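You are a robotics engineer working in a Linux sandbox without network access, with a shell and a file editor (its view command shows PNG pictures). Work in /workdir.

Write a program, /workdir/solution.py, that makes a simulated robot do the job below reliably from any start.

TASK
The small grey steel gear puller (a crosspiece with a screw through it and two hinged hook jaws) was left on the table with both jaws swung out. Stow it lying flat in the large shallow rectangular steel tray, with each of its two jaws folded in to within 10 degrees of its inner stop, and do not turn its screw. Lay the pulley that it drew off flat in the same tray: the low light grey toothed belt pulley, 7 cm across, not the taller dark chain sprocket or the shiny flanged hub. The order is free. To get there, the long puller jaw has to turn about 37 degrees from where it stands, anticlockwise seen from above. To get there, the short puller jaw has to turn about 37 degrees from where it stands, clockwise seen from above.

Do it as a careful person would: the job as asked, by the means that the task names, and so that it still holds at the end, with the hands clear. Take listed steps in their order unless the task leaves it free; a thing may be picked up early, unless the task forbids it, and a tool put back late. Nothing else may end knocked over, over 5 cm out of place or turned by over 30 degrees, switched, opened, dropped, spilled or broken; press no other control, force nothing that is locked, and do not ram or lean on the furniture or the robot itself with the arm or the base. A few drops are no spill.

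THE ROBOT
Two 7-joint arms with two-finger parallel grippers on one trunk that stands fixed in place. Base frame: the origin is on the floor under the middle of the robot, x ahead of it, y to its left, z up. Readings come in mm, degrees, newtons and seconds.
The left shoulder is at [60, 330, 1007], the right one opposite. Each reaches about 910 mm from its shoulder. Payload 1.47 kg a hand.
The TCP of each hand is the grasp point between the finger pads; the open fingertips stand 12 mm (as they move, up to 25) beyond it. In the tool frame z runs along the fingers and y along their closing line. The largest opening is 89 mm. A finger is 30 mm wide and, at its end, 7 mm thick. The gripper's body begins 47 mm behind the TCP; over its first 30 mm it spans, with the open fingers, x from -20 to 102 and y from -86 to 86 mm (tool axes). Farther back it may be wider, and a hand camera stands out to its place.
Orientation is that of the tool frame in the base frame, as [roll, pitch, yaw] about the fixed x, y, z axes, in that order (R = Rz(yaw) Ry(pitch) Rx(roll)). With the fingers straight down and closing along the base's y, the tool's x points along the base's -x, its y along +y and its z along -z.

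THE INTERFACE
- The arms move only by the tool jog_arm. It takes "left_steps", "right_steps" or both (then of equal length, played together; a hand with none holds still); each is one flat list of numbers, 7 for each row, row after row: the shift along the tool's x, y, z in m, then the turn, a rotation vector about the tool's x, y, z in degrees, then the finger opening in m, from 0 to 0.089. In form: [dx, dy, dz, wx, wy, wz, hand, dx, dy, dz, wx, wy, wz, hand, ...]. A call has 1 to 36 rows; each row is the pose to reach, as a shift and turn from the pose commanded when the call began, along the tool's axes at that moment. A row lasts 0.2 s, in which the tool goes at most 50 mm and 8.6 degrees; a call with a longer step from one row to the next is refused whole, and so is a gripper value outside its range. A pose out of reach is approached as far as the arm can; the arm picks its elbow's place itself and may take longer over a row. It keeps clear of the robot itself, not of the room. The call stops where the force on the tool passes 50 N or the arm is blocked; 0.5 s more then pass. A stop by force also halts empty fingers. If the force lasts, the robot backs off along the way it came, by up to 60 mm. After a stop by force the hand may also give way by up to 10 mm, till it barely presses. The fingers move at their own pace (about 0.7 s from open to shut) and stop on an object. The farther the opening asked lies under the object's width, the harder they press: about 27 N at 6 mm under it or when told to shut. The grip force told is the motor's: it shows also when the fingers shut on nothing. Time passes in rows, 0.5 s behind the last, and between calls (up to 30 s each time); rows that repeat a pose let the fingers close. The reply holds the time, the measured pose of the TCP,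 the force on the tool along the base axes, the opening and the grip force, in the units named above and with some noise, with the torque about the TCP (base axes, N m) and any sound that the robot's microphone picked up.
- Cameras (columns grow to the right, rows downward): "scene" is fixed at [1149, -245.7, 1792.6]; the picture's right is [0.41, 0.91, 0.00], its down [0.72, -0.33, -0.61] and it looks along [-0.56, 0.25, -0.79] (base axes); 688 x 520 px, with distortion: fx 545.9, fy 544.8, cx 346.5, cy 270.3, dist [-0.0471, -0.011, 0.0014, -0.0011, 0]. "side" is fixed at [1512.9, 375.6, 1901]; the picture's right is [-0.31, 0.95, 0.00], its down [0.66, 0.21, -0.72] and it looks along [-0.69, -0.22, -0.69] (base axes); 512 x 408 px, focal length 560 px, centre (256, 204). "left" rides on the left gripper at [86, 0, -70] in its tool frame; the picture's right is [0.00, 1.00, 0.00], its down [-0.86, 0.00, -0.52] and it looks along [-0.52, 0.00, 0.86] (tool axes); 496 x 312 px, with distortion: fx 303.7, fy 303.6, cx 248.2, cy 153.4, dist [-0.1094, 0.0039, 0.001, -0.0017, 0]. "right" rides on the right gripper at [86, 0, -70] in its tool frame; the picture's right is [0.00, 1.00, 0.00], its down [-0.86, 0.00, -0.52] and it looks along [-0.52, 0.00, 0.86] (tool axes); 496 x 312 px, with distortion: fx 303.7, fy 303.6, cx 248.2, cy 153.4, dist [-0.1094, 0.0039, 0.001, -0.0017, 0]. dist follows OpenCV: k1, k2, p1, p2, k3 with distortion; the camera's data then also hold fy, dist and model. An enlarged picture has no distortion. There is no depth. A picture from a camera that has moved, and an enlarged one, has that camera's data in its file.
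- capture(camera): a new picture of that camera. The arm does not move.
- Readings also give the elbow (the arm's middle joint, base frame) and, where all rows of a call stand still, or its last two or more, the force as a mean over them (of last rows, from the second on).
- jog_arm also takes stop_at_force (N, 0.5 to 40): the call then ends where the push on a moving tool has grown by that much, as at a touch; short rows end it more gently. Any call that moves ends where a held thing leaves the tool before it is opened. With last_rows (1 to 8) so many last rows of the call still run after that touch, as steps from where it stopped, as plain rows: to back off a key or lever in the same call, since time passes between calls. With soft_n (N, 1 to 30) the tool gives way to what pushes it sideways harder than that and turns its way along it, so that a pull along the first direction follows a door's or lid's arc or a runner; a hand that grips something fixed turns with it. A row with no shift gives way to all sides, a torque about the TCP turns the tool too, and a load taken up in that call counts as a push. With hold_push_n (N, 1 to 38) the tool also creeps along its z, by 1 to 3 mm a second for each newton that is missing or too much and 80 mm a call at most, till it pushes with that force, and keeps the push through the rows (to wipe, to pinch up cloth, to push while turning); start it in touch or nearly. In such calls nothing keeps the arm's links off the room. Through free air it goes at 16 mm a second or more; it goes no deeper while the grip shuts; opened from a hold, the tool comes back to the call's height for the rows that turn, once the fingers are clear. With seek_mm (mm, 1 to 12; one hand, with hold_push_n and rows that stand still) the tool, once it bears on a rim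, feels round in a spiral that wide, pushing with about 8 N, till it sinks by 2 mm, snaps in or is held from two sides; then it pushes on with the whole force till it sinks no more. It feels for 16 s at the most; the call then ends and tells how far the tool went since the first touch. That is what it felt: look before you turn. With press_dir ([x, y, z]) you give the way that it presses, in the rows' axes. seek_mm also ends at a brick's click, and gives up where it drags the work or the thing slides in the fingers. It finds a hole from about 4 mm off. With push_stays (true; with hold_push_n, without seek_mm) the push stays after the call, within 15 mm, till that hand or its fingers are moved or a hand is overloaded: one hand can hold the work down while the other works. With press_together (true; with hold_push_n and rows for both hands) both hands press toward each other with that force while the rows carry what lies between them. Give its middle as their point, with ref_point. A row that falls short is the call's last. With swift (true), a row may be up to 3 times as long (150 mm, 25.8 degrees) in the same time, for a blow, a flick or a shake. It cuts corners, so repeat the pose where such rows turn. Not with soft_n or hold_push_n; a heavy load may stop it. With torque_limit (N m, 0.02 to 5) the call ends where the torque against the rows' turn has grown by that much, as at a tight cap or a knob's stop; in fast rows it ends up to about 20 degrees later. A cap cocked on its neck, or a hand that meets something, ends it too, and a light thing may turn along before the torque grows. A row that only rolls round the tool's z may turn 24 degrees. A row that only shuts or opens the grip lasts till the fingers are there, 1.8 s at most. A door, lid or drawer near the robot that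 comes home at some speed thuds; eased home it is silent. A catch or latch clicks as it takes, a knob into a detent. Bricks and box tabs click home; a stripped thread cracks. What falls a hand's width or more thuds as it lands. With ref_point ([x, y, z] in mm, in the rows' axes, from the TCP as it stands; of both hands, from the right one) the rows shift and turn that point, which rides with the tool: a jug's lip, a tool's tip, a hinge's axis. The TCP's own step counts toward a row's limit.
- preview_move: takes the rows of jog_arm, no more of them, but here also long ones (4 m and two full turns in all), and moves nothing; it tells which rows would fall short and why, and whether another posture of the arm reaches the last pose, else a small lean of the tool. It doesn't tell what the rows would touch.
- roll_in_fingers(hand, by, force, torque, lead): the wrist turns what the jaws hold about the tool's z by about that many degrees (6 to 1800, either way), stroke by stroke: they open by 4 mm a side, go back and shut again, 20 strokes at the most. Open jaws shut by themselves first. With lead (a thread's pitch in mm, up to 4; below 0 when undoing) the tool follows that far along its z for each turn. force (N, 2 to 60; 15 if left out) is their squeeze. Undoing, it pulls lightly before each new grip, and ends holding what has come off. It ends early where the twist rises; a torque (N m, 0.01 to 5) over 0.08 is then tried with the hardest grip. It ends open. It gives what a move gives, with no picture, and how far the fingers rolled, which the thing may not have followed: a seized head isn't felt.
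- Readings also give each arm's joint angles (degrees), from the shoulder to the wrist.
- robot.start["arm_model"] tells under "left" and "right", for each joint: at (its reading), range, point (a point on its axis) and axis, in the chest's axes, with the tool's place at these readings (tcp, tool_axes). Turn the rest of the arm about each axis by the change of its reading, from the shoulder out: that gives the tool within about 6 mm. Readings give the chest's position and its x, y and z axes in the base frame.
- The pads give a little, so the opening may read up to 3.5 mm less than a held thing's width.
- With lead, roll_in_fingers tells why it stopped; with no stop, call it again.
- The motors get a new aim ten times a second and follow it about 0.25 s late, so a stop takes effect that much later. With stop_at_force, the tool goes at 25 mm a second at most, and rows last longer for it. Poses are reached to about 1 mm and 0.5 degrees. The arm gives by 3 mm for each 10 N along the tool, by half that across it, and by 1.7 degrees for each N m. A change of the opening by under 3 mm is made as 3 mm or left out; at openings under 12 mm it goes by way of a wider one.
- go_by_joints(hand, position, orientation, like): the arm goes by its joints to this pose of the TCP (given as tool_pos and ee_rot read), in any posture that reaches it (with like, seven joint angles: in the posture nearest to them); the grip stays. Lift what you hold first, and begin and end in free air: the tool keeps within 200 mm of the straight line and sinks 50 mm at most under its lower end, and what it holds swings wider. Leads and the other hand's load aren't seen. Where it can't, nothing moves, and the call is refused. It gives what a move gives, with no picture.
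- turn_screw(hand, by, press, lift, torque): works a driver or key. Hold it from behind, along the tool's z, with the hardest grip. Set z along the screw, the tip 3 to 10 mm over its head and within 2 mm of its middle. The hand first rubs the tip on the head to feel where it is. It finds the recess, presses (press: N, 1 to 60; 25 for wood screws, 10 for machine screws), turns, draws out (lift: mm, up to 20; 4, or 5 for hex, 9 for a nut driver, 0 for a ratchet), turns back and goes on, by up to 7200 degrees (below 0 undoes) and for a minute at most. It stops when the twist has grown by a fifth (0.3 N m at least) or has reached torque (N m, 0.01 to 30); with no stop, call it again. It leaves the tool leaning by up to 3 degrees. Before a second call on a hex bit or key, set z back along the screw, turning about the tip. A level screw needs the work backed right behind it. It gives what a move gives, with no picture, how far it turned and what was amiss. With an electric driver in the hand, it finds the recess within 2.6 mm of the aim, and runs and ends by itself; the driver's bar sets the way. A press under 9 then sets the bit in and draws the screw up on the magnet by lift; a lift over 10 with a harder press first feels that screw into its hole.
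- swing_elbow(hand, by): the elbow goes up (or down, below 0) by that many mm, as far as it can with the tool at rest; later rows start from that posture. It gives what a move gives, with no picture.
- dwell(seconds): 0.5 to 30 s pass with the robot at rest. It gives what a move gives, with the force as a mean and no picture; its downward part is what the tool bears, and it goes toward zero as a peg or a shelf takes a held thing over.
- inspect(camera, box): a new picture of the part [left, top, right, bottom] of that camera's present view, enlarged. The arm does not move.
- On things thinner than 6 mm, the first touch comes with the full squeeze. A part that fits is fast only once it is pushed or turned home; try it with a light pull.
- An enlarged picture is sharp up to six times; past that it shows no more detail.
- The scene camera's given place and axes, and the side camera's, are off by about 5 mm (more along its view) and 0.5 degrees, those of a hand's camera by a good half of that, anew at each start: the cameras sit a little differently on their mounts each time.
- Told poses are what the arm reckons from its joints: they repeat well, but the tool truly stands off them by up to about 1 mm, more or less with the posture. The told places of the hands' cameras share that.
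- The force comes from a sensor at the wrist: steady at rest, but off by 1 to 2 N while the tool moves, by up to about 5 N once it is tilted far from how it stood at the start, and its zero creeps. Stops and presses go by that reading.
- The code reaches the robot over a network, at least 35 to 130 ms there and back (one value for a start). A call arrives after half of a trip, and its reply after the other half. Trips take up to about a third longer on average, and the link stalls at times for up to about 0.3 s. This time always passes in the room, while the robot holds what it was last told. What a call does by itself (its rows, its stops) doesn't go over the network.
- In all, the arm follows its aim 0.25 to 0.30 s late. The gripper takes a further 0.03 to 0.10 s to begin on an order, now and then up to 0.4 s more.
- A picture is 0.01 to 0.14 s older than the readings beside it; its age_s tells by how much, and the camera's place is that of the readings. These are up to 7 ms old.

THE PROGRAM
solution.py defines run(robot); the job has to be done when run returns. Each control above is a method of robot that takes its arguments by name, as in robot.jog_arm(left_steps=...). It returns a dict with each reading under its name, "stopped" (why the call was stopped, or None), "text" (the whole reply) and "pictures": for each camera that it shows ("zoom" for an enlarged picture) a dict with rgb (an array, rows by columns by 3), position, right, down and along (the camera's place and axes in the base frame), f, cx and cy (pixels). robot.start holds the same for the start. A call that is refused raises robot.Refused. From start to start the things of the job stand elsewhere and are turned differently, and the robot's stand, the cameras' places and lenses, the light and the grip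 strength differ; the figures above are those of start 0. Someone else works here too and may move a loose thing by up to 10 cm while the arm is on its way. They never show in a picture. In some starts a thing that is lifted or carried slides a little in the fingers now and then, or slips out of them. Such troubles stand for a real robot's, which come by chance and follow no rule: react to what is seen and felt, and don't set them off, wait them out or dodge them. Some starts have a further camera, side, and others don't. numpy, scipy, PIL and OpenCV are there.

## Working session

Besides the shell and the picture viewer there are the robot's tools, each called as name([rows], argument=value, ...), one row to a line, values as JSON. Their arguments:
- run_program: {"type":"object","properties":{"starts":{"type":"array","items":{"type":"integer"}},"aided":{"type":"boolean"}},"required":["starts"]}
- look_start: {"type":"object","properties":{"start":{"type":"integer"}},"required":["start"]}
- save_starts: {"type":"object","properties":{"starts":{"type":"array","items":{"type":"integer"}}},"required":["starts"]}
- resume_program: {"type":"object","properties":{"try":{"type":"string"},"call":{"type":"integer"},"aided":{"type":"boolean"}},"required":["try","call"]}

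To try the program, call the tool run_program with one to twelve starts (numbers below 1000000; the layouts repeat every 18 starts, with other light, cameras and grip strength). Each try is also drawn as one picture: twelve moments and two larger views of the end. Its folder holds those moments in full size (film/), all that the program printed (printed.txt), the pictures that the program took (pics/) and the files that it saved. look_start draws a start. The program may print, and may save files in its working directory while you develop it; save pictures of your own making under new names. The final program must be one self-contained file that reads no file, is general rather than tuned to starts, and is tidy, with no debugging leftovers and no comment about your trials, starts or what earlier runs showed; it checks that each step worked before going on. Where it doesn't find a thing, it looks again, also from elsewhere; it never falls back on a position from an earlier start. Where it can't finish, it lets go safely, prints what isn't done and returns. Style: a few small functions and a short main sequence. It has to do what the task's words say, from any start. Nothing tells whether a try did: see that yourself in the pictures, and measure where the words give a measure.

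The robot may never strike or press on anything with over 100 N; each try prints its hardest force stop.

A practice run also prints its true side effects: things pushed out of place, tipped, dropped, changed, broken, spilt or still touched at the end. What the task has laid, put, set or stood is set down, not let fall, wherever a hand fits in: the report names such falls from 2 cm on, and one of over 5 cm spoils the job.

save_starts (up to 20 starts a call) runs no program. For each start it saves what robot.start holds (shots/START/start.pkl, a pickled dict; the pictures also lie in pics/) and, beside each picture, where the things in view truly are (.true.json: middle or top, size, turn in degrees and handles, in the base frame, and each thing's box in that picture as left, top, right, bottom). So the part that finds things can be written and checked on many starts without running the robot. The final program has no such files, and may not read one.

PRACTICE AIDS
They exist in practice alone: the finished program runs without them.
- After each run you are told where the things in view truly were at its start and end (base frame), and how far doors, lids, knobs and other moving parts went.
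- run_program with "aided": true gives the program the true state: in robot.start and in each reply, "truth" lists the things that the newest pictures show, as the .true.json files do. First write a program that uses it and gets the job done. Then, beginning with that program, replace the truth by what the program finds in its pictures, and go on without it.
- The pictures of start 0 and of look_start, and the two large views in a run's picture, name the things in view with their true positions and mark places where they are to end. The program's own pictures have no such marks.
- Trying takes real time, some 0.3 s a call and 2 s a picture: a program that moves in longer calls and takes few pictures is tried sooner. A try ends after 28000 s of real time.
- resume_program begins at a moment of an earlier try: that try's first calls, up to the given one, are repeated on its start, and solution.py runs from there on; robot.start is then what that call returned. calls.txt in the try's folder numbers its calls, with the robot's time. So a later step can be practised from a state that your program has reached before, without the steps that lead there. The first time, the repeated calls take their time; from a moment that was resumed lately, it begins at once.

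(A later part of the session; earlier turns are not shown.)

run_program(starts=[21,31,23,25,26,32,33,35], aided=true)

```text
start 21: the program ran to its end; ended at 409 s after 222 calls; force stops 0; side effects: none; picture: runs/015_start21/film.png
truly, at the start (base frame, mm): two-jaw gear puller middle [595.0, 110.0, 871.0], turned -58.0 degrees; drip tray top [585.0, -291.0, 864.0], turned -64.0 degrees; long puller jaw middle [581.0, 64.0, 868.0], turned to 34.8 degrees (shut -4.0, open 45.0); short puller jaw middle [639.0, 95.0, 868.0], turned to 35.0 degrees (shut -4.0, open 45.0); toothed timing pulley middle [577.0, 395.0, 873.0], turned -172.0 degrees; pitted thin-wall tube middle [542.0, 304.0, 925.0], turned 0.0 degrees; black step pulley middle [528.0, 224.0, 888.0], turned 0.0 degrees; split coupling cover middle [524.0, -40.0, 892.0], turned 0.0 degrees; puller forcing screw middle [569.0, 152.0, 868.0], turned to 1440.0 degrees (shut 0.0, open 6912.0); wide steel tube middle [630.0, 310.0, 924.0], turned 0.0 degrees; flanged chain sprocket middle [631.0, 223.0, 887.0], turned 0.0 degrees; seamed steel pipe middle [712.0, 303.0, 925.0], turned 0.0 degrees; dark v-belt sheave middle [648.0, -46.0, 872.0], turned 0.0 degrees; stainless drip tray middle [585.0, -291.0, 870.0], turned -64.0 degrees; polished stepped shaft middle [673.0, 22.0, 873.0], turned 0.0 degrees; narrow rusty pipe middle [788.0, 305.0, 925.0], turned 0.0 degrees
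truly, at the end (base frame, mm): two-jaw gear puller middle [560.0, -304.0, 875.0], turned -151.0 degrees; drip tray top [585.0, -291.0, 864.0], turned -63.0 degrees; long puller jaw middle [523.0, -299.0, 872.0], turned to -4.0 degrees (shut -4.0, open 45.0); short puller jaw middle [540.0, -331.0, 872.0], turned to -4.0 degrees (shut -4.0, open 45.0); toothed timing pulley middle [681.0, -275.0, 877.0], turned 6.0 degrees; pitted thin-wall tube middle [542.0, 304.0, 925.0], turned 0.0 degrees; black step pulley middle [528.0, 224.0, 888.0], turned 0.0 degrees; wide steel tube middle [630.0, 310.0, 924.0], turned 0.0 degrees; stainless drip tray middle [585.0, -291.0, 870.0], turned -63.0 degrees; puller forcing screw middle [603.0, -280.0, 872.0], turned to 1440.0 degrees (shut 0.0, open 6912.0); flanged chain sprocket middle [631.0, 223.0, 887.0], turned 0.0 degrees; split coupling cover middle [524.0, -40.0, 892.0], turned 0.0 degrees; seamed steel pipe middle [712.0, 303.0, 925.0], turned 0.0 degrees
truly, parts that move: long puller jaw turns from -4 (shut) to 45 (open) degrees: 34.8 at the start, -4 to 34.8 on the way, -4 at the end; short puller jaw turns from -4 (shut) to 45 (open) degrees: 35 at the start, -4 to 35 on the way, -4 at the end; puller forcing screw turns from 0 (shut) to 6912 (open) degrees: 1440 at the start, 1440 to 1440 on the way, 1440 at the end; bearing inner ring turns from 0 (shut) to 360 (open) degrees: 0 at the start, 0 to 0 on the way, 0 at the end; black valve button slides from 0 (shut) to 4 (open) mm: -0 at the start, -0 to -0 on the way, -0 at the end

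start 31: the program ran to its end; ended at 355 s after 188 calls; force stops 0; side effects: none; picture: runs/015_start31/film.png
truly, at the start (base frame, mm): two-jaw gear puller middle [582.0, 115.0, 871.0], turned -84.0 degrees; drip tray top [574.0, -320.0, 864.0], turned -57.0 degrees; long puller jaw middle [550.0, 79.0, 868.0], turned to 35.0 degrees (shut -4.0, open 45.0); short puller jaw middle [615.0, 82.0, 868.0], turned to 35.0 degrees (shut -4.0, open 45.0); toothed timing pulley middle [690.0, 116.0, 873.0], turned -90.0 degrees; pitted thin-wall tube middle [542.0, 304.0, 925.0], turned 0.0 degrees; split coupling cover middle [524.0, -40.0, 892.0], turned 0.0 degrees; black step pulley middle [528.0, 224.0, 888.0], turned 0.0 degrees; puller forcing screw middle [577.0, 163.0, 870.0], turned to 1440.0 degrees (shut 0.0, open 6912.0); wide steel tube middle [630.0, 310.0, 924.0], turned 0.0 degrees; flanged chain sprocket middle [631.0, 223.0, 887.0], turned 0.0 degrees; stainless drip tray middle [574.0, -320.0, 870.0], turned -57.0 degrees; dark v-belt sheave middle [648.0, -46.0, 872.0], turned 0.0 degrees; polished stepped shaft middle [673.0, 22.0, 873.0], turned 0.0 degrees; seamed steel pipe middle [712.0, 303.0, 925.0], turned 0.0 degrees
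truly, at the end (base frame, mm): two-jaw gear puller middle [550.0, -337.0, 875.0], turned -140.0 degrees; drip tray top [574.0, -320.0, 864.0], turned -57.0 degrees; long puller jaw middle [514.0, -340.0, 872.0], turned to -4.0 degrees (shut -4.0, open 45.0); short puller jaw middle [537.0, -368.0, 872.0], turned to -2.6 degrees (shut -4.0, open 45.0); toothed timing pulley middle [654.0, -327.0, 877.0], turned 172.0 degrees; pitted thin-wall tube middle [542.0, 304.0, 925.0], turned 0.0 degrees; black step pulley middle [528.0, 225.0, 888.0], turned 0.0 degrees; wide steel tube middle [630.0, 310.0, 924.0], turned 0.0 degrees; stainless drip tray middle [574.0, -320.0, 870.0], turned -57.0 degrees; puller forcing screw middle [588.0, -305.0, 872.0], turned to 1440.0 degrees (shut 0.0, open 6912.0); flanged chain sprocket middle [631.0, 223.0, 887.0], turned 0.0 degrees; split coupling cover middle [524.0, -40.0, 892.0], turned 0.0 degrees; seamed steel pipe middle [712.0, 303.0, 925.0], turned 0.0 degrees
truly, parts that move: long puller jaw turns from -4 (shut) to 45 (open) degrees: 35 at the start, -4 to 35 on the way, -4 at the end; short puller jaw turns from -4 (shut) to 45 (open) degrees: 35 at the start, -2.6 to 35.1 on the way, -2.6 at the end; puller forcing screw turns from 0 (shut) to 6912 (open) degrees: 1440 at the start, 1440 to 1440 on the way, 1440 at the end; bearing inner ring turns from 0 (shut) to 360 (open) degrees: 0 at the start, 0 to 0 on the way, 0 at the end; black valve button slides from 0 (shut) to 4 (open) mm: -0 at the start, -0 to -0 on the way, -0 at the end

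start 23: the program ran to its end; ended at 356 s after 187 calls; force stops 0; side effects: none; picture: runs/015_start23/film.png
truly, at the start (base frame, mm): two-jaw gear puller middle [620.0, 108.0, 871.0], turned -29.0 degrees; drip tray top [527.0, -321.0, 864.0], turned -172.0 degrees; long puller jaw middle [631.0, 61.0, 868.0], turned to 35.0 degrees (shut -4.0, open 45.0); short puller jaw middle [666.0, 117.0, 868.0], turned to 35.0 degrees (shut -4.0, open 45.0); toothed timing pulley middle [782.0, 122.0, 873.0], turned 124.0 degrees; pitted thin-wall tube middle [542.0, 304.0, 925.0], turned 0.0 degrees; black step pulley middle [528.0, 224.0, 888.0], turned 0.0 degrees; split coupling cover middle [524.0, -40.0, 892.0], turned 0.0 degrees; wide steel tube middle [630.0, 310.0, 924.0], turned 0.0 degrees; puller forcing screw middle [577.0, 131.0, 868.0], turned to 1440.0 degrees (shut 0.0, open 6912.0); stainless drip tray middle [527.0, -321.0, 870.0], turned -172.0 degrees; flanged chain sprocket middle [631.0, 223.0, 887.0], turned 0.0 degrees; seamed steel pipe middle [712.0, 303.0, 925.0], turned 0.0 degrees; dark v-belt sheave middle [648.0, -46.0, 872.0], turned 0.0 degrees; polished stepped shaft middle [673.0, 22.0, 873.0], turned 0.0 degrees; narrow rusty pipe middle [788.0, 305.0, 925.0], turned 0.0 degrees
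truly, at the end (base frame, mm): two-jaw gear puller middle [512.0, -297.0, 875.0], turned -59.0 degrees; drip tray top [527.0, -321.0, 864.0], turned -172.0 degrees; long puller jaw middle [509.0, -333.0, 872.0], turned to -4.0 degrees (shut -4.0, open 45.0); short puller jaw middle [540.0, -315.0, 872.0], turned to -4.0 degrees (shut -4.0, open 45.0); toothed timing pulley middle [548.0, -410.0, 877.0], turned 16.0 degrees; pitted thin-wall tube middle [542.0, 304.0, 925.0], turned 0.0 degrees; puller forcing screw middle [487.0, -255.0, 872.0], turned to 1440.0 degrees (shut 0.0, open 6912.0); stainless drip tray middle [527.0, -321.0, 870.0], turned -172.0 degrees; black step pulley middle [528.0, 224.0, 888.0], turned 0.0 degrees; wide steel tube middle [630.0, 310.0, 924.0], turned 0.0 degrees; flanged chain sprocket middle [631.0, 223.0, 887.0], turned 0.0 degrees; split coupling cover middle [524.0, -40.0, 892.0], turned 0.0 degrees; seamed steel pipe middle [712.0, 303.0, 925.0], turned 0.0 degrees
truly, parts that move: long puller jaw turns from -4 (shut) to 45 (open) degrees: 35 at the start, -4 to 35 on the way, -4 at the end; short puller jaw turns from -4 (shut) to 45 (open) degrees: 35 at the start, -4 to 35 on the way, -4 at the end; puller forcing screw turns from 0 (shut) to 6912 (open) degrees: 1440 at the start, 1440 to 1440 on the way, 1440 at the end; bearing inner ring turns from 0 (shut) to 360 (open) degrees: 0 at the start, 0 to 0 on the way, 0 at the end; black valve button slides from 0 (shut) to 4 (open) mm: -0 at the start, -0 to -0 on the way, -0 at the end; puller screw point slides from 0 (shut) to 24 (open) mm: 5 at the start, 5 to 5 on the way, 5 at the end

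start 25: the program ran to its end; ended at 375 s after 202 calls; force stops 0; side effects: none; picture: runs/015_start25/film.png
truly, at the start (base frame, mm): two-jaw gear puller middle [452.0, 537.0, 871.0], turned 18.0 degrees; drip tray top [801.0, 279.0, 864.0], turned 53.0 degrees; long puller jaw middle [493.0, 512.0, 868.0], turned to 35.0 degrees (shut -4.0, open 45.0); short puller jaw middle [476.0, 576.0, 868.0], turned to 35.0 degrees (shut -4.0, open 45.0); toothed timing pulley middle [371.0, 441.0, 873.0], turned -31.0 degrees; pitted thin-wall tube middle [239.0, 598.0, 925.0], turned 45.0 degrees; wide steel tube middle [297.0, 664.0, 924.0], turned 45.0 degrees; flanged chain sprocket middle [359.0, 604.0, 887.0], turned 45.0 degrees; black step pulley middle [285.0, 532.0, 888.0], turned 45.0 degrees; puller forcing screw middle [405.0, 521.0, 868.0], turned to 1440.0 degrees (shut 0.0, open 6912.0); seamed steel pipe middle [360.0, 718.0, 925.0], turned 45.0 degrees; polished stepped shaft middle [531.0, 492.0, 873.0], turned 45.0 degrees; narrow rusty pipe middle [412.0, 772.0, 925.0], turned 45.0 degrees; split coupling cover middle [469.0, 342.0, 892.0], turned 45.0 degrees; bright flanged hub middle [471.0, 729.0, 886.0], turned 45.0 degrees; dark v-belt sheave middle [561.0, 426.0, 872.0], turned 45.0 degrees
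truly, at the end (base frame, mm): two-jaw gear puller middle [766.0, 280.0, 875.0], turned 141.0 degrees; drip tray top [801.0, 279.0, 864.0], turned 53.0 degrees; long puller jaw middle [757.0, 315.0, 872.0], turned to -4.0 degrees (shut -4.0, open 45.0); short puller jaw middle [733.0, 288.0, 872.0], turned to -4.0 degrees (shut -4.0, open 45.0); toothed timing pulley middle [883.0, 256.0, 877.0], turned 97.0 degrees; split coupling cover middle [469.0, 342.0, 892.0], turned 45.0 degrees; black step pulley middle [285.0, 532.0, 888.0], turned 45.0 degrees; pitted thin-wall tube middle [239.0, 598.0, 925.0], turned 45.0 degrees; dark v-belt sheave middle [561.0, 426.0, 872.0], turned 45.0 degrees; polished stepped shaft middle [531.0, 492.0, 873.0], turned 45.0 degrees; flanged chain sprocket middle [359.0, 604.0, 887.0], turned 45.0 degrees; wide steel tube middle [297.0, 664.0, 924.0], turned 45.0 degrees
truly, parts that move: long puller jaw turns from -4 (shut) to 45 (open) degrees: 35 at the start, -4 to 35.1 on the way, -4 at the end; short puller jaw turns from -4 (shut) to 45 (open) degrees: 35 at the start, -4 to 35 on the way, -4 at the end; puller forcing screw turns from 0 (shut) to 6912 (open) degrees: 1440 at the start, 1440 to 1440 on the way, 1440 at the end; bearing inner ring turns from 0 (shut) to 360 (open) degrees: 0 at the start, 0 to 0 on the way, 0 at the end; black valve button slides from 0 (shut) to 4 (open) mm: -0 at the start, -0 to -0 on the way, -0 at the end; puller screw point slides from 0 (shut) to 24 (open) mm: 5 at the start, 5 to 5 on the way, 5 at the end

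start 26: the program ran to its end; ended at 460 s after 245 calls; force stops 0; side effects: none; picture: runs/015_start26/film.png
truly, at the start (base frame, mm): two-jaw gear puller middle [667.0, 116.0, 871.0], turned -56.0 degrees; drip tray top [590.0, -285.0, 864.0], turned -90.0 degrees; long puller jaw middle [655.0, 69.0, 868.0], turned to 35.0 degrees (shut -4.0, open 45.0); short puller jaw middle [711.0, 103.0, 868.0], turned to 35.0 degrees (shut -4.0, open 45.0); toothed timing pulley middle [713.0, 228.0, 873.0], turned 0.0 degrees; black step pulley middle [528.0, 224.0, 888.0], turned 0.0 degrees; pitted thin-wall tube middle [542.0, 304.0, 925.0], turned 0.0 degrees; split coupling cover middle [524.0, -40.0, 892.0], turned 0.0 degrees; wide steel tube middle [630.0, 310.0, 924.0], turned 0.0 degrees; flanged chain sprocket middle [631.0, 223.0, 887.0], turned 0.0 degrees; puller forcing screw middle [639.0, 157.0, 868.0], turned to 1440.0 degrees (shut 0.0, open 6912.0); dark v-belt sheave middle [648.0, -46.0, 872.0], turned 0.0 degrees; stainless drip tray middle [590.0, -285.0, 870.0], turned -90.0 degrees; polished stepped shaft middle [673.0, 22.0, 873.0], turned 0.0 degrees; seamed steel pipe middle [712.0, 303.0, 925.0], turned 0.0 degrees
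truly, at the end (base frame, mm): two-jaw gear puller middle [554.0, -295.0, 875.0], turned 29.0 degrees; drip tray top [590.0, -285.0, 864.0], turned -90.0 degrees; long puller jaw middle [591.0, -300.0, 872.0], turned to -4.0 degrees (shut -4.0, open 45.0); short puller jaw middle [573.0, -268.0, 872.0], turned to -3.8 degrees (shut -4.0, open 45.0); toothed timing pulley middle [670.0, -254.0, 877.0], turned 27.0 degrees; pitted thin-wall tube middle [542.0, 304.0, 925.0], turned 0.0 degrees; puller forcing screw middle [512.0, -320.0, 872.0], turned to 1440.0 degrees (shut 0.0, open 6912.0); black step pulley middle [528.0, 224.0, 888.0], turned 0.0 degrees; wide steel tube middle [630.0, 310.0, 924.0], turned 0.0 degrees; stainless drip tray middle [590.0, -285.0, 870.0], turned -90.0 degrees; flanged chain sprocket middle [631.0, 223.0, 887.0], turned 0.0 degrees; split coupling cover middle [524.0, -40.0, 892.0], turned 0.0 degrees; seamed steel pipe middle [712.0, 303.0, 925.0], turned 0.0 degrees
truly, parts that move: long puller jaw turns from -4 (shut) to 45 (open) degrees: 35 at the start, -4 to 35.1 on the way, -4 at the end; short puller jaw turns from -4 (shut) to 45 (open) degrees: 35 at the start, -3.8 to 35 on the way, -3.8 at the end; puller forcing screw turns from 0 (shut) to 6912 (open) degrees: 1440 at the start, 1440 to 1440 on the way, 1440 at the end; bearing inner ring turns from 0 (shut) to 360 (open) degrees: 0 at the start, 0 to 0 on the way, 0 at the end; black valve button slides from 0 (shut) to 4 (open) mm: -0 at the start, -0 to -0 on the way, -0 at the end; puller screw point slides from 0 (shut) to 24 (open) mm: 5 at the start, 5 to 5 on the way, 5 at the end

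start 32: the program ran to its end; ended at 461 s after 247 calls; force stops 0; side effects: none; picture: runs/015_start32/film.png
truly, at the start (base frame, mm): two-jaw gear puller middle [686.0, 169.0, 871.0], turned -85.0 degrees; drip tray top [607.0, -273.0, 864.0], turned -101.0 degrees; long puller jaw middle [653.0, 134.0, 868.0], turned to 35.0 degrees (shut -4.0, open 45.0); short puller jaw middle [719.0, 135.0, 868.0], turned to 35.0 degrees (shut -4.0, open 45.0); toothed timing pulley middle [713.0, 278.0, 873.0], turned 0.0 degrees; split coupling cover middle [524.0, 10.0, 892.0], turned 0.0 degrees; pitted thin-wall tube middle [542.0, 354.0, 925.0], turned 0.0 degrees; black step pulley middle [528.0, 274.0, 888.0], turned 0.0 degrees; stainless drip tray middle [607.0, -273.0, 870.0], turned -101.0 degrees; dark v-belt sheave middle [648.0, 4.0, 872.0], turned 0.0 degrees; wide steel tube middle [630.0, 360.0, 924.0], turned 0.0 degrees; flanged chain sprocket middle [631.0, 273.0, 887.0], turned 0.0 degrees; polished stepped shaft middle [673.0, 72.0, 873.0], turned 0.0 degrees
truly, at the end (base frame, mm): two-jaw gear puller middle [578.0, -266.0, 875.0], turned -180.0 degrees; drip tray top [607.0, -273.0, 864.0], turned -101.0 degrees; long puller jaw middle [549.0, -245.0, 872.0], turned to -4.0 degrees (shut -4.0, open 45.0); short puller jaw middle [549.0, -281.0, 872.0], turned to -3.9 degrees (shut -4.0, open 45.0); toothed timing pulley middle [678.0, -328.0, 877.0], turned -28.0 degrees; pitted thin-wall tube middle [542.0, 354.0, 925.0], turned 0.0 degrees; black step pulley middle [528.0, 274.0, 888.0], turned 0.0 degrees; wide steel tube middle [630.0, 360.0, 924.0], turned 0.0 degrees; stainless drip tray middle [607.0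, -273.0, 870.0], turned -101.0 degrees; flanged chain sprocket middle [631.0, 273.0, 887.0], turned 0.0 degrees; puller forcing screw middle [628.0, -266.0, 872.0], turned to 1440.0 degrees (shut 0.0, open 6912.0); seamed steel pipe middle [712.0, 353.0, 925.0], turned 0.0 degrees
truly, parts that move: long puller jaw turns from -4 (shut) to 45 (open) degrees: 35 at the start, -4 to 35.1 on the way, -4 at the end; short puller jaw turns from -4 (shut) to 45 (open) degrees: 35 at the start, -3.9 to 35 on the way, -3.9 at the end; bearing inner ring turns from 0 (shut) to 360 (open) degrees: 0 at the start, 0 to 0 on the way, 0 at the end; puller forcing screw turns from 0 (shut) to 6912 (open) degrees: 1440 at the start, 1440 to 1440 on the way, 1440 at the end; black valve button slides from 0 (shut) to 4 (open) mm: -0 at the start, -0 to -0 on the way, -0 at the end

start 33: the program ran to its end; ended at 537 s after 311 calls; force stops 0; side effects: none; picture: runs/015_start33/film.png
truly, at the start (base frame, mm): two-jaw gear puller middle [479.0, 193.0, 871.0], turned -19.0 degrees; drip tray top [552.0, -223.0, 864.0], turned 88.0 degrees; long puller jaw middle [497.0, 149.0, 868.0], turned to 33.1 degrees (shut -4.0, open 45.0); short puller jaw middle [523.0, 209.0, 868.0], turned to 35.0 degrees (shut -4.0, open 45.0); toothed timing pulley middle [705.0, 205.0, 873.0], turned 35.0 degrees; split coupling cover middle [524.0, 60.0, 892.0], turned 0.0 degrees; puller forcing screw middle [432.0, 209.0, 868.0], turned to 1440.0 degrees (shut 0.0, open 6912.0); stainless drip tray middle [552.0, -223.0, 870.0], turned 88.0 degrees; dark v-belt sheave middle [648.0, 54.0, 872.0], turned 0.0 degrees; black step pulley middle [528.0, 324.0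, 888.0], turned 0.0 degrees; pitted thin-wall tube middle [542.0, 404.0, 925.0], turned 0.0 degrees; polished stepped shaft middle [673.0, 122.0, 873.0], turned 0.0 degrees; bearing inner ring middle [787.0, 71.0, 892.0], turned to 0.0 degrees (shut 0.0, open 360.0); flanged chain sprocket middle [631.0, 323.0, 887.0], turned 0.0 degrees; black pillow block bearing middle [787.0, 73.0, 893.0], turned 0.0 degrees; wide steel tube middle [630.0, 410.0, 924.0], turned 0.0 degrees
truly, at the end (base frame, mm): two-jaw gear puller middle [521.0, -230.0, 875.0], turned 22.0 degrees; drip tray top [552.0, -223.0, 864.0], turned 88.0 degrees; long puller jaw middle [556.0, -239.0, 872.0], turned to -4.0 degrees (shut -4.0, open 45.0); short puller jaw middle [543.0, -206.0, 872.0], turned to -4.0 degrees (shut -4.0, open 45.0); toothed timing pulley middle [634.0, -186.0, 877.0], turned -20.0 degrees; pitted thin-wall tube middle [542.0, 404.0, 925.0], turned 0.0 degrees; puller forcing screw middle [476.0, -249.0, 872.0], turned to 1440.0 degrees (shut 0.0, open 6912.0); black step pulley middle [528.0, 324.0, 888.0], turned 0.0 degrees; stainless drip tray middle [552.0, -223.0, 870.0], turned 88.0 degrees; wide steel tube middle [630.0, 410.0, 924.0], turned 0.0 degrees; flanged chain sprocket middle [631.0, 323.0, 887.0], turned 0.0 degrees; split coupling cover middle [524.0, 60.0, 892.0], turned 0.0 degrees; seamed steel pipe middle [712.0, 403.0, 925.0], turned 0.0 degrees
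truly, parts that move: long puller jaw turns from -4 (shut) to 45 (open) degrees: 33.1 at the start, -4 to 33.1 on the way, -4 at the end; short puller jaw turns from -4 (shut) to 45 (open) degrees: 35 at the start, -4 to 35 on the way, -4 at the end; puller forcing screw turns from 0 (shut) to 6912 (open) degrees: 1440 at the start, 1440 to 1440 on the way, 1440 at the end; bearing inner ring turns from 0 (shut) to 360 (open) degrees: 0 at the start, 0 to 0 on the way, 0 at the end; black valve button slides from 0 (shut) to 4 (open) mm: -0 at the start, -0 to -0 on the way, -0 at the end; puller screw point slides from 0 (shut) to 24 (open) mm: 5 at the start, 5 to 5 on the way, 5 at the end
#162 Setback: the pulley is no longer where it was

start 35: the program ran to its end; ended at 458 s after 236 calls; force stops 0; side effects: none; picture: runs/015_start35/film.png
truly, at the start (base frame, mm): two-jaw gear puller middle [765.0, 122.0, 871.0], turned -92.0 degrees; drip tray top [556.0, -348.0, 864.0], turned -79.0 degrees; long puller jaw middle [727.0, 91.0, 868.0], turned to 35.0 degrees (shut -4.0, open 45.0); short puller jaw middle [793.0, 85.0, 868.0], turned to 35.0 degrees (shut -4.0, open 45.0); toothed timing pulley middle [816.0, 399.0, 873.0], turned -155.0 degrees; pitted thin-wall tube middle [542.0, 304.0, 925.0], turned 0.0 degrees; black step pulley middle [528.0, 224.0, 888.0], turned 0.0 degrees; wide steel tube middle [630.0, 310.0, 924.0], turned 0.0 degrees; split coupling cover middle [524.0, -40.0, 892.0], turned 0.0 degrees; flanged chain sprocket middle [631.0, 223.0, 887.0], turned 0.0 degrees; seamed steel pipe middle [712.0, 303.0, 925.0], turned 0.0 degrees; stainless drip tray middle [556.0, -348.0, 870.0], turned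 -79.0 degrees; dark v-belt sheave middle [648.0, -46.0, 872.0], turned 0.0 degrees; polished stepped shaft middle [673.0, 22.0, 873.0], turned 0.0 degrees; narrow rusty pipe middle [788.0, 305.0, 925.0], turned 0.0 degrees
truly, at the end (base frame, mm): two-jaw gear puller middle [530.0, -350.0, 875.0], turned 10.0 degrees; drip tray top [556.0, -348.0, 864.0], turned -79.0 degrees; long puller jaw middle [563.0, -366.0, 872.0], turned to -4.0 degrees (shut -4.0, open 45.0); short puller jaw middle [557.0, -330.0, 872.0], turned to -4.0 degrees (shut -4.0, open 45.0); toothed timing pulley middle [644.0, -330.0, 877.0], turned 57.0 degrees; pitted thin-wall tube middle [542.0, 304.0, 925.0], turned 0.0 degrees; puller forcing screw middle [482.0, -359.0, 872.0], turned to 1440.0 degrees (shut 0.0, open 6912.0); black step pulley middle [528.0, 224.0, 888.0], turned 0.0 degrees; stainless drip tray middle [556.0, -348.0, 870.0], turned -79.0 degrees; wide steel tube middle [630.0, 310.0, 924.0], turned 0.0 degrees; flanged chain sprocket middle [631.0, 223.0, 887.0], turned 0.0 degrees; split coupling cover middle [524.0, -40.0, 892.0], turned 0.0 degrees; seamed steel pipe middle [712.0, 303.0, 925.0], turned 0.0 degrees
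truly, parts that move: long puller jaw turns from -4 (shut) to 45 (open) degrees: 35 at the start, -4 to 35 on the way, -4 at the end; short puller jaw turns from -4 (shut) to 45 (open) degrees: 35 at the start, -4 to 35 on the way, -4 at the end; bearing inner ring turns from 0 (shut) to 360 (open) degrees: 0 at the start, 0 to 0 on the way, 0 at the end; puller forcing screw turns from 0 (shut) to 6912 (open) degrees: 1440 at the start, 1440 to 1440 on the way, 1440 at the end; black valve button slides from 0 (shut) to 4 (open) mm: -0 at the start, -0 to -0 on the way, -0 at the end; puller screw point slides from 0 (shut) to 24 (open) mm: 5 at the start, 5 to 5 on the way, 5 at the end
```

```bash
cd /workdir; cat mk.sh; wc -l dev/main.py; awk 'length>120' dev/main.py | wc -l; sed -n 1,420p dev/main.py
```

```text
#!/bin/bash
cd /workdir
if [ "$1" = clean ]; then cp dev/main.py solution.py; else cat dev/main.py dev/hook.py $1 > solution.py; fi
python3 -m py_compile solution.py && (cd dev; python3 -c "import main")
1147 dev/main.py
0
"""Stow the gear puller, with its jaws folded in, and the toothed pulley in the steel tray.

The hand cameras survey the bench from above. Stereo gives a height map of what stands on it, and
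the three things of the job are found by their outlines. A thing that no single arm can both take
and bring to the tray is passed on by way of a free spot of the bench.

Lengths are in mm and angles in degrees. Places on the bench are complex numbers x + iy in the base
frame, and heights are counted from the bench top.
"""
from collections import Counter, namedtuple
from contextlib import suppress
from functools import lru_cache
from itertools import product

import cv2
import numpy as np
from scipy import ndimage
from scipy.interpolate import interp1d
from scipy.optimize import least_squares, minimize
from scipy.spatial.transform import Rotation

BENCH_TOP = 860.0
TRAY_FLOOR = 4.0
OPEN = 89.0
CAMERA = np.array([86.0, 0.0, -70.0])   # in the tool frame
CAMERA_LEAN = 31.0                      # the lean of the hand at which its camera looks straight down
WRIST_BACK, WRIST_OFFSET = 247.0, 76.0  # the wrist's centre, behind the TCP and off the tool's axis
ARM_LENGTH = 641.0                      # from shoulder to wrist, a little short of stretched
JAW_STOP, JAW_SPLAYED, JAW_WIDEST = -4.0, 35.0, 45.0
MAP_CORNER, MAP_SHAPE, MAP_CELL = complex(-100, -1100), (1100, 640), 2.0
MAP_LEVELS = np.arange(0.0, 172.0, 4.0)
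LEAST_TILT = 8.0                        # a thing that seems less tilted lies flat
LEAST_OBSTACLE = 12.0                   # lower bumps of the height map can't be told from noise
MOST_ATTEMPTS, MOST_STEPS = 8, 10


class Trouble(Exception):
    """A step did not work out."""


# ---------------------------------------------------------------- geometry

def turn(degrees):
    return np.exp(1j * np.radians(degrees))


def wrap(degrees):
    return (degrees + 180) % 360 - 180


def rot(axis, degrees):
    return Rotation.from_euler(axis, degrees, degrees=True).as_matrix()


def attitude(yaw, tilt):
    """The axes of a thing that is turned by yaw and then tilted; tilt is a level rotation vector."""
    return Rotation.from_rotvec(vector(tilt), degrees=True).as_matrix() @ rot('z', yaw)


def vector(place, height=0.0):
    return np.stack(np.broadcast_arrays(np.real(place), np.imag(place), height), -1)


def xyz(place, height):
    return vector(place, BENCH_TOP + height)


def flat(point):
    return point[..., 0] + 1j * point[..., 1]


def lattice(xs, ys):
    return np.asarray(xs)[None, :] + 1j * np.asarray(ys)[:, None]


def edge(corners, height, dark=0.0, step=1.5):
    """Outline rows (place, outward normal, height, dark) along corners that run anticlockwise.

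    dark, from -1 to 1, tells how surely the inside is the brighter or the darker side."""
    corners = [complex(*corner) for corner in corners]
    rows = []
    for a, b in zip(corners, corners[1:]):
        count = max(1, round(abs(b - a) / step))
        rows += [(a + (b - a) * k / count, -1j * (b - a) / abs(b - a), height, dark) for k in range(count)]
    return np.array(rows)


def ring(centre, radius, height, dark=0.0, step=1.5):
    normals = turn(np.linspace(0, 360, int(2 * np.pi * radius / step), endpoint=False))
    return np.array([(centre + radius * normal, normal, height, dark) for normal in normals])


def posed(outline, yaw, tilt):
    """The places, normals and heights of an outline that is turned and tilted about its origin."""
    axes = attitude(yaw, tilt)
    points, tangents = vector(outline[:, 0], outline[:, 2].real) @ axes.T, flat(vector(1j * outline[:, 1]) @ axes.T)
    return flat(points), -1j * tangents / abs(tangents), points[:, 2]


def rectangle(x0, x1, y0, y1):
    return [(x0, y0), (x1, y0), (x1, y1), (x0, y1), (x0, y0)]


# ---------------------------------------------------------------- the hand

def hand_axes(heading, lean=0.0, roll=0.0):
    """Tool axes with the camera on the side of heading and the fingers pointing that way by lean."""
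    return rot('z', heading) @ rot('x', 180 + roll) @ rot('y', lean)


def fingertip(opening):
    """How far the fingertips stand beyond the TCP; their links swing them forward as they shut."""
    return np.sqrt(55.0 ** 2 - (opening / 2 - 9) ** 2) - 30


@lru_cache(None)
def hand_points(opening):
    """Points on the fingers, knuckles, body, camera and wrist, in the tool frame."""
    y, z = opening / 2, fingertip(opening)
    finger = [(16, y, y + 7, z), (8, y + 7, y + 14, z - 8), (16, y, y + 7, z - 20), (8, y + 7, y + 14, z - 25),
              (15, y, y + 19, z - 42), (8, y + 19, y + 33, z - 56), (8, y + 33, y + 46, z - 74)]
    slabs = [(-x, x, side * y0, side * y1, level) for x, y0, y1, level in finger for side in (-1, 1)]
    slabs += [(-25, 25, -52, 52, -47), (-28, 28, -52, 52, -75), (-31, 31, -52, 52, -100), (-34, 34, -50, 50, -125),
              (-38, 38, -48, 48, -150), (-56, -32, -16, 16, -80), (-56, -32, -16, 16, -118),
              (76, 110, -13, 13, -65), (36, 110, -13, 13, -95)]
    rows = np.vstack([edge(rectangle(*slab[:4]), slab[4], step=9) for slab in slabs] + [ring(0, 130, -195, step=20)])
    return vector(rows[:, 0], rows[:, 2].real)


Grip = namedtuple('Grip', 'heading lean roll place height width opening cost')  # in the frame of the thing


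def make_grip(heading, lean, roll, tips, width, opening, gap, cost=0.0):
    """The grip whose fingertips, shut to width, have their middle at tips and end gap above the ground."""
    axes = hand_axes(heading, lean, roll)
    ahead = axes[:, 2] * fingertip(width)
    lowest_corner = ahead[2] - 15 * abs(axes[2, 0]) - (opening / 2 + 7) * abs(axes[2, 1])
    return Grip(heading, lean, roll, tips - flat(ahead), gap - lowest_corner, width, opening,
                cost + 0.08 * abs(lean) + 0.6 * abs(roll) + 0.2 * gap ** 2)


def tilted(grip, tilt):
    """The grip, in level axes, that holds a tilted thing just as the given one holds it when it lies flat."""
    axes = attitude(0, tilt)
    point = axes @ vector(grip.place, grip.height)
    heading, roll, lean = Rotation.from_matrix(rot('x', 180) @ axes @ hand_axes(*grip[:3])).as_euler('ZXY', True)
    cost = grip.cost + 0.2 * abs(roll - grip.roll) if max(abs(roll), abs(lean)) < 48 else np.inf
    return Grip(-heading, lean, roll, flat(point), point[2], grip.width, grip.opening, cost)


# ---------------------------------------------------------------- the things of the job

Pose = namedtuple('Pose', 'place yaw base tilt outline')  # base: the height of the origin, in the underside


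class Thing:
    """What is known of a thing: its shape in its own frame, and how it lay when last seen."""
    is_round = False
    cell = 1.5
    view_height = 300.0

    def __init__(self):
        self.lay(Pose(None, 0.0, 0.0, 0j, self.outlines[0]))
        self.was_lifted = False
        self.missed_at = np.inf  # where a look from close by last failed to see it

    def lay(self, pose):
        self.place, self.yaw, self.base, self.tilt, self.outline = self.pose = pose

    def border(self):
        return edge(self.footprint, 0, step=8)[:, 0]

    def top(self):
        return self.base + self.height + abs(self.border()).max() * np.sin(np.radians(abs(self.tilt)))

    def on_bench(self, own):
        return self.place + own * turn(self.yaw)

    def contour(self):
        return self.outline[:, 0]

    def patch(self, corners, margin=0):
        return map_patch(self.on_bench(flat(np.array(corners))), margin)

    def cells_in(self, heights):
        """The cells of a height map that show the thing itself."""
        return self.patch(self.footprint, 12) & (heights <= self.top() + 10)


class Tray(Thing):
    name, height, cell, view_height, least_score = 'tray', 20.0, 3.0, 380.0, 0.62
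    yaws = np.arange(-90, 90, 1.5)
    footprint = rectangle(-110, 110, -150, 150)
    floor = rectangle(-97, 97, -137, 137)
    outlines = [np.vstack([edge(sense * np.array(side), 18, step=3) for sense in (1, -1)
                           for side in ([(109, -135), (109, 135)], [(95, 149), (-95, 149)])])]

    def holds(self, places):
        own = (places - self.place) / turn(self.yaw)
        return (abs(own.real) < 100) & (abs(own.imag) < 140)

    def cells_in(self, heights):
        return super().cells_in(heights) | self.patch(self.footprint, 4)  # its mirror images may seem of any height


class Pulley(Thing):
    name, height, is_round, least_score = 'pulley', 26.0, True, 0.55
    yaws = [0.0]
    footprint = [(corner.real, corner.imag) for corner in 36 * turn(np.arange(0, 361, 20))]
    outlines = [np.vstack([ring(0, 35.2, 25.3), ring(0, bore, 26, 0.6, 1.2)]) for bore in (17, 12.3)]  # its two faces
    grips = [make_grip(0, lean, 0, 16 * np.sin(np.radians(lean)), 71, 83, gap)
             for lean, gap in product((-20, -10, 0, 8, 15, 22, 30, 38), (3, 11))]


class Puller(Thing):
    """Its x runs along the screw towards the jaws. It is gripped by its block, or else by its crosspiece."""
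    name, height, least_score = 'puller', 20.0, 0.6
    yaws = np.arange(-180, 180, 3.0)
    footprint = [(-77, -12), (-18, -22), (5, -37), (60, -47), (69, 35), (7, 37), (-17, 22), (-77, 12), (-77, -12)]
    body, screw = [(-18, -22), (5, -37), (34, -42), (34, 37), (7, 37), (-17, 22)], rectangle(-77, -18, -7, 7)
    outlines = [np.vstack([
        edge([(5, -37.4), (18, -37.4)], 15), edge([(18, 36.4), (7.3, 37.4), (6.6, 23)], 15),      # crosspiece
        edge([(5.3, -22), (5, -37)], 15, -0.6), edge([(18, -37), (18, 36)], 15, -0.6),
        ring(10.4 - 32j, 4.1, 16, 0.6), ring(11.7 + 30.6j, 4.1, 16, 0.6), ring(10 + 5.2j, 4, 20, 0.6),
        edge([(5.3, -19), (6, 0)], 15, 0.6), edge([(6.3, 10), (6.8, 21)], 15, 0.6),               # block
        edge([(5.8, 22), (-16.8, 21.4)], 14, 0.6), edge([(-16.8, 21.2), (-17.7, -19.2)], 17),
        edge([(-17.7, -19.2), (-3.5, -19.4)], 14, 0.6), edge([(-3.5, -21.6), (5, -21.4)], 10, 0.6),
        edge([(-16.5, 15.4), (-6.5, 15.4), (-7, 4.8), (-16.5, 4.8)], 18, 0.6),
        edge([(-19, 3), (-60, 3)], 9, 0.6), edge([(-60, -3.2), (-19, -3.2)], 9, 0.6),             # screw
        edge([(-62, 6.5), (-77, 6.5), (-77, -7), (-62, -7)], 11, 0.6)])]
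    lugs = edge(rectangle(-73, -68, -10.5, 10.5), 10)  # on the screw's head
    # Pivot, sense of opening, and outline when splayed, of the long jaw and of the short one.
    jaw_shapes = [(10.4 - 32j, -1, edge([(24.5, -40), (48, -44), (59.5, -46.3), (62, -42), (51, -41), (50, -37),
                                         (27, -27)], 10, 0.6)),
                  (11.7 + 30.6j, 1, edge([(29, 21), (38, 23), (57, 29.5), (68.6, 30), (66, 35.2), (30, 35.3),
                                          (22, 34)], 10, 0.6))]
    grips = [make_grip(heading, sense * lean, roll, -12.5 - 0.25 * lean + 1j, 41, 56, gap)
             for (heading, sense), lean in product([(0, -1), (180, 1)], (0, 10, 20))
             for roll, gap in [(0, 8), *product((0, -5, 5, -10, 10, -16, 16), [2.5])]]
    grips += [make_grip(heading, lean, roll, 15, 74, 87, 2.5, cost=60) for heading in (0, 180)
              for lean, roll in ((0, 0), (-20, 0), (20, 0), (0, -6), (0, 6))]

    def __init__(self):
        super().__init__()
        self.jaws = [JAW_SPLAYED, JAW_SPLAYED]
        self.goes = 0  # at folding the jaws

    def jaw_outline(self, index, angle):
        pivot, sense, rows = self.jaw_shapes[index]
        swing = turn(sense * (angle - JAW_SPLAYED))
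        return np.column_stack([pivot + (rows[:, 0] - pivot) * swing, rows[:, 1] * swing, rows[:, 2:]])

    def contour(self):
        return np.vstack([self.outline, self.lugs, *(self.jaw_outline(*jaw) for jaw in enumerate(self.jaws))])[:, 0]

    def cells_in(self, heights):
        return (self.patch(self.footprint, 12) & (heights <= self.top() - 7)
                | self.patch(self.screw, 8) & (heights <= self.top() + 1)
                | self.patch(self.body, 8) & (heights <= self.top() + 6))

    def is_folded(self):
        return max(self.jaws) < JAW_STOP + 6.5

    def fold_grips(self):
        """Grips over the ends of both jaws or, if those stand too wide for the fingers, over their roots."""
        for along, slant, width in ((57, -5, max(33 - 4 * self.goes, 25)), (18, 0, 73)):
            own = self.contour() / turn(slant)
            across = own.imag[own.real < along + 15]
            if np.ptp(across) < (80 if self.goes % 2 else 85):
                break
        half = max(np.ptp(across) / 2, 40)
        tips = complex(along, np.clip(0, across.max() - half, across.min() + half)) * turn(slant)
        return [make_grip(slant + heading, 0, 0, tips, OPEN, OPEN, 2)._replace(width=width) for heading in (0, 180)]


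# ---------------------------------------------------------------- pictures

class View:
    """A picture of a hand camera. mount is the camera's correction, which all its pictures share."""

    def __init__(self, picture, arm):
        grey = cv2.GaussianBlur(picture['rgb'].astype(np.float32).mean(2), (0, 0), 0.7)
        self.grey = np.clip(97 * np.log1p(grey / 20), 0, 255).astype(np.uint8)
        self.picture, self.mount = picture, arm.mount
        self.told_axes = np.array([picture['right'], picture['down'], picture['along']]).T
        self.clear = np.full(grey.shape, 255, np.uint8)
        for part in arm.parts_in_view():
            cv2.fillConvexPoly(self.clear, cv2.convexHull(self.pixels(part).astype(np.int32)), 0)

    def pose(self, mount=None):
        mount = self.mount if mount is None else mount
        return (self.picture['position'] + self.told_axes @ mount[:3],
                self.told_axes @ Rotation.from_rotvec(mount[3:], degrees=True).as_matrix())

    @property
    def place(self):
        return flat(self.pose()[0])

    @property
    def height(self):
        return self.pose()[0][2] - BENCH_TOP

    def rays(self, points):
        position, axes = self.pose()
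        return (points - position) @ axes

    def on_bench(self, rays, mount):
        position, axes = self.pose(mount)
        rays = rays @ axes.T
        return flat(position + rays * (BENCH_TOP - position[2]) / rays[:, 2:])

    def pixels(self, points):
        lens, rays = self.picture, self.rays(points)
        x, y = (np.clip(rays[..., k] / np.maximum(rays[..., 2], 1), -1.15, 1.15) for k in (0, 1))
        k1, k2, p1, p2, k3 = lens.get('dist', np.zeros(5))
        r2 = x * x + y * y
        gain = 1 + r2 * (k1 + r2 * (k2 + r2 * k3))
        u = lens['cx'] + lens['f'] * (x * gain + 2 * p1 * x * y + p2 * (r2 + 2 * x * x))
        v = lens['cy'] + lens.get('fy', lens['f']) * (y * gain + p1 * (r2 + 2 * y * y) + 2 * p2 * x * y)
        return np.stack([u, v], -1).astype(np.float32) - 0.5

    def plan(self, places, height):
        """The picture laid onto a level grid of places, and where that grid is in sight."""
        pixels = self.pixels(xyz(places, height))
        return (cv2.remap(self.grey, pixels, None, cv2.INTER_LINEAR),
                cv2.remap(self.clear, pixels, None, cv2.INTER_LINEAR) == 255)

    def slopes(self, places, height, blur):
        """Directions towards the brighter side on such a grid: of length 1 at clear edges, else shorter."""
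        grey, seen = self.plan(places, height)
        grey = cv2.GaussianBlur(grey.astype(np.float32), (0, 0), blur)
        slope = (cv2.Sobel(grey, -1, 1, 0) + 1j * cv2.Sobel(grey, -1, 0, 1)) / 8
        seen = cv2.erode(seen.astype(np.uint8), np.ones((7, 7)))
        return (slope / np.hypot(abs(slope), 2) * seen).astype(np.complex64), seen


def common_marks(a, b):
    """The rays, in each of two views, to marks on the bench top that both show."""
    places = (a.place + b.place) / 2 + lattice(np.arange(-260, 260), np.arange(-260, 260))
    (grey_a, seen_a), (grey_b, seen_b) = a.plan(places, 0), b.plan(places, 0)
    fine = [np.clip(128 + 2 * (grey - cv2.GaussianBlur(grey.astype(np.float32), (0, 0), 6)), 0, 255).astype(np.uint8)
            for grey in (grey_a, grey_b)]
    both = cv2.erode((seen_a & seen_b).astype(np.uint8), np.ones((41, 41)), borderValue=0)
    marks = cv2.goodFeaturesToTrack(fine[0], 120, 0.002, 12, mask=both, blockSize=9)
    pairs = []
    if marks is not None:
        found, good, _ = cv2.calcOpticalFlowPyrLK(*fine, marks, None, winSize=(19, 19), maxLevel=1)
        near = (good[:, 0] > 0) & (np.linalg.norm(found - marks, axis=2)[:, 0] < 12)
        for pair in np.hstack([marks, found])[near]:
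            patches = [cv2.getRectSubPix(grey, (19, 19), spot.tolist()) for grey, spot in zip(fine, pair)]
            if cv2.matchTemplate(*patches, cv2.TM_CCOEFF_NORMED)[0, 0] > 0.8:
                pairs.append(places[0, 0] + flat(pair))
    pairs = xyz(np.reshape(pairs, (-1, 2)), 0)
    return a.rays(pairs[:, 0]), b.rays(pairs[:, 1])


def fit_mount(marks):
    """The shift and turn of a camera on its mount that make all views agree on the bench's marks."""
    def misfit(mount):
        gaps = np.concatenate([a.on_bench(rays_a, mount) - b.on_bench(rays_b, mount) for a, b, rays_a, rays_b in marks])
        return np.concatenate([gaps.real, gaps.imag, np.tile(mount / [100, 100, 100, 10, 10, 10], 10)])

    mount = np.zeros(6)
    if sum(len(rays) for _, _, rays, _ in marks) >= 60:
        for scale, loss in ((2.0, 'cauchy'), (0.8, 'arctan'), (0.4, 'arctan')):
            mount = least_squares(misfit, mount, loss=loss, f_scale=scale).x
    return mount


def stereo(a, b, cell=1.5):
    """Heights at which the rays of view a, to a grid of places on the bench top, meet something."""
    base, top = abs(b.place - a.place), MAP_LEVELS[-1]
    least = -int(base / 4 / cell)
    count = 16 * int((base * top / (a.height - top) / cell - least) / 16 + 1)
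    half = int(280 / cell)
    step = cell * (b.place - a.place) / base
    places = a.place + step * lattice(np.arange(-half - count - least, half - least), np.arange(-half, half))
    (grey_a, seen_a), (grey_b, seen_b) = a.plan(places, 0), b.plan(places, 0)
    matcher = cv2.StereoSGBM_create(least, count, 5, P1=100, P2=800, disp12MaxDiff=1, preFilterCap=31,
                                    uniquenessRatio=8, speckleWindowSize=60, speckleRange=1,
                                    mode=cv2.STEREO_SGBM_MODE_HH4)
    shift = matcher.compute(grey_a, grey_b).astype(np.float32) / 16
    rows, columns = np.indices(shift.shape)
    valid = (shift >= least) & seen_a & seen_b[rows, np.clip(columns - shift, 0, columns.max()).astype(int)]
    heights = a.height * shift * cell / (base + shift * cell)
    return np.where(valid, heights, np.nan).astype(np.float32), places[0, 0], step


TILTS = [0j, *np.vstack([ring(0, angle, 0, step=14) for angle in (13, 26, 38, 50)])[:, 0]]


def search(views, thing, centre, tumbled):
    """Rough poses of a thing within about 120 mm of a place, with their scores: the best for each attitude.

    A thing that has tumbled may be tilted, and may lie on top of others."""
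    if tumbled:
        cell, levels, lifts, attitudes = 2.0, 36, 14, product(thing.outlines, thing.yaws[::2], TILTS)
    else:
        cell, levels, lifts, attitudes = thing.cell, 7, 2, product([thing.outline], thing.yaws, [0j])
    size, margin = int(250 / cell), int((abs(thing.border()).max() + thing.height) / cell)
    steps = cell * (np.arange(size + 2 * margin) - margin - size // 2)
    places, corners = centre + lattice(steps, steps), edge(thing.footprint, 0, step=100)
    once, twice = np.zeros((2, levels, *places.shape), np.complex64)
    for k in range(levels):
        slopes, seen = map(np.array, zip(*(view.slopes(places, 5.0 * k, 0.7) for view in views)))
        once[k], twice[k] = (field.sum(0) / (seen.sum(0) + 0.5) for field in (slopes, slopes ** 2))

    @lru_cache(None)
    def answers(facing, dark):
        return (100 * (dark * once / facing + (1 - dark) * twice / facing ** 2).real).astype(np.int8)

    found = []
    for outline, yaw, tilt in attitudes:
        base = -posed(corners, yaw, tilt)[2].min()
        points, normals, heights = posed(outline[::3], yaw, tilt)
        cells = np.round([(base + heights) / 5, margin + points.imag / cell, margin + points.real / cell])
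        total = np.zeros((lifts, size, size), np.int16)
        facings = turn(np.round(np.angle(normals, deg=True) / 20) % 18 * 20)
        for (k, row, column), facing, dark in zip(cells.astype(int).T, facings, outline[::3, 3].real):
            part = answers(complex(facing), float(dark))[max(k, 0):][:lifts]
```

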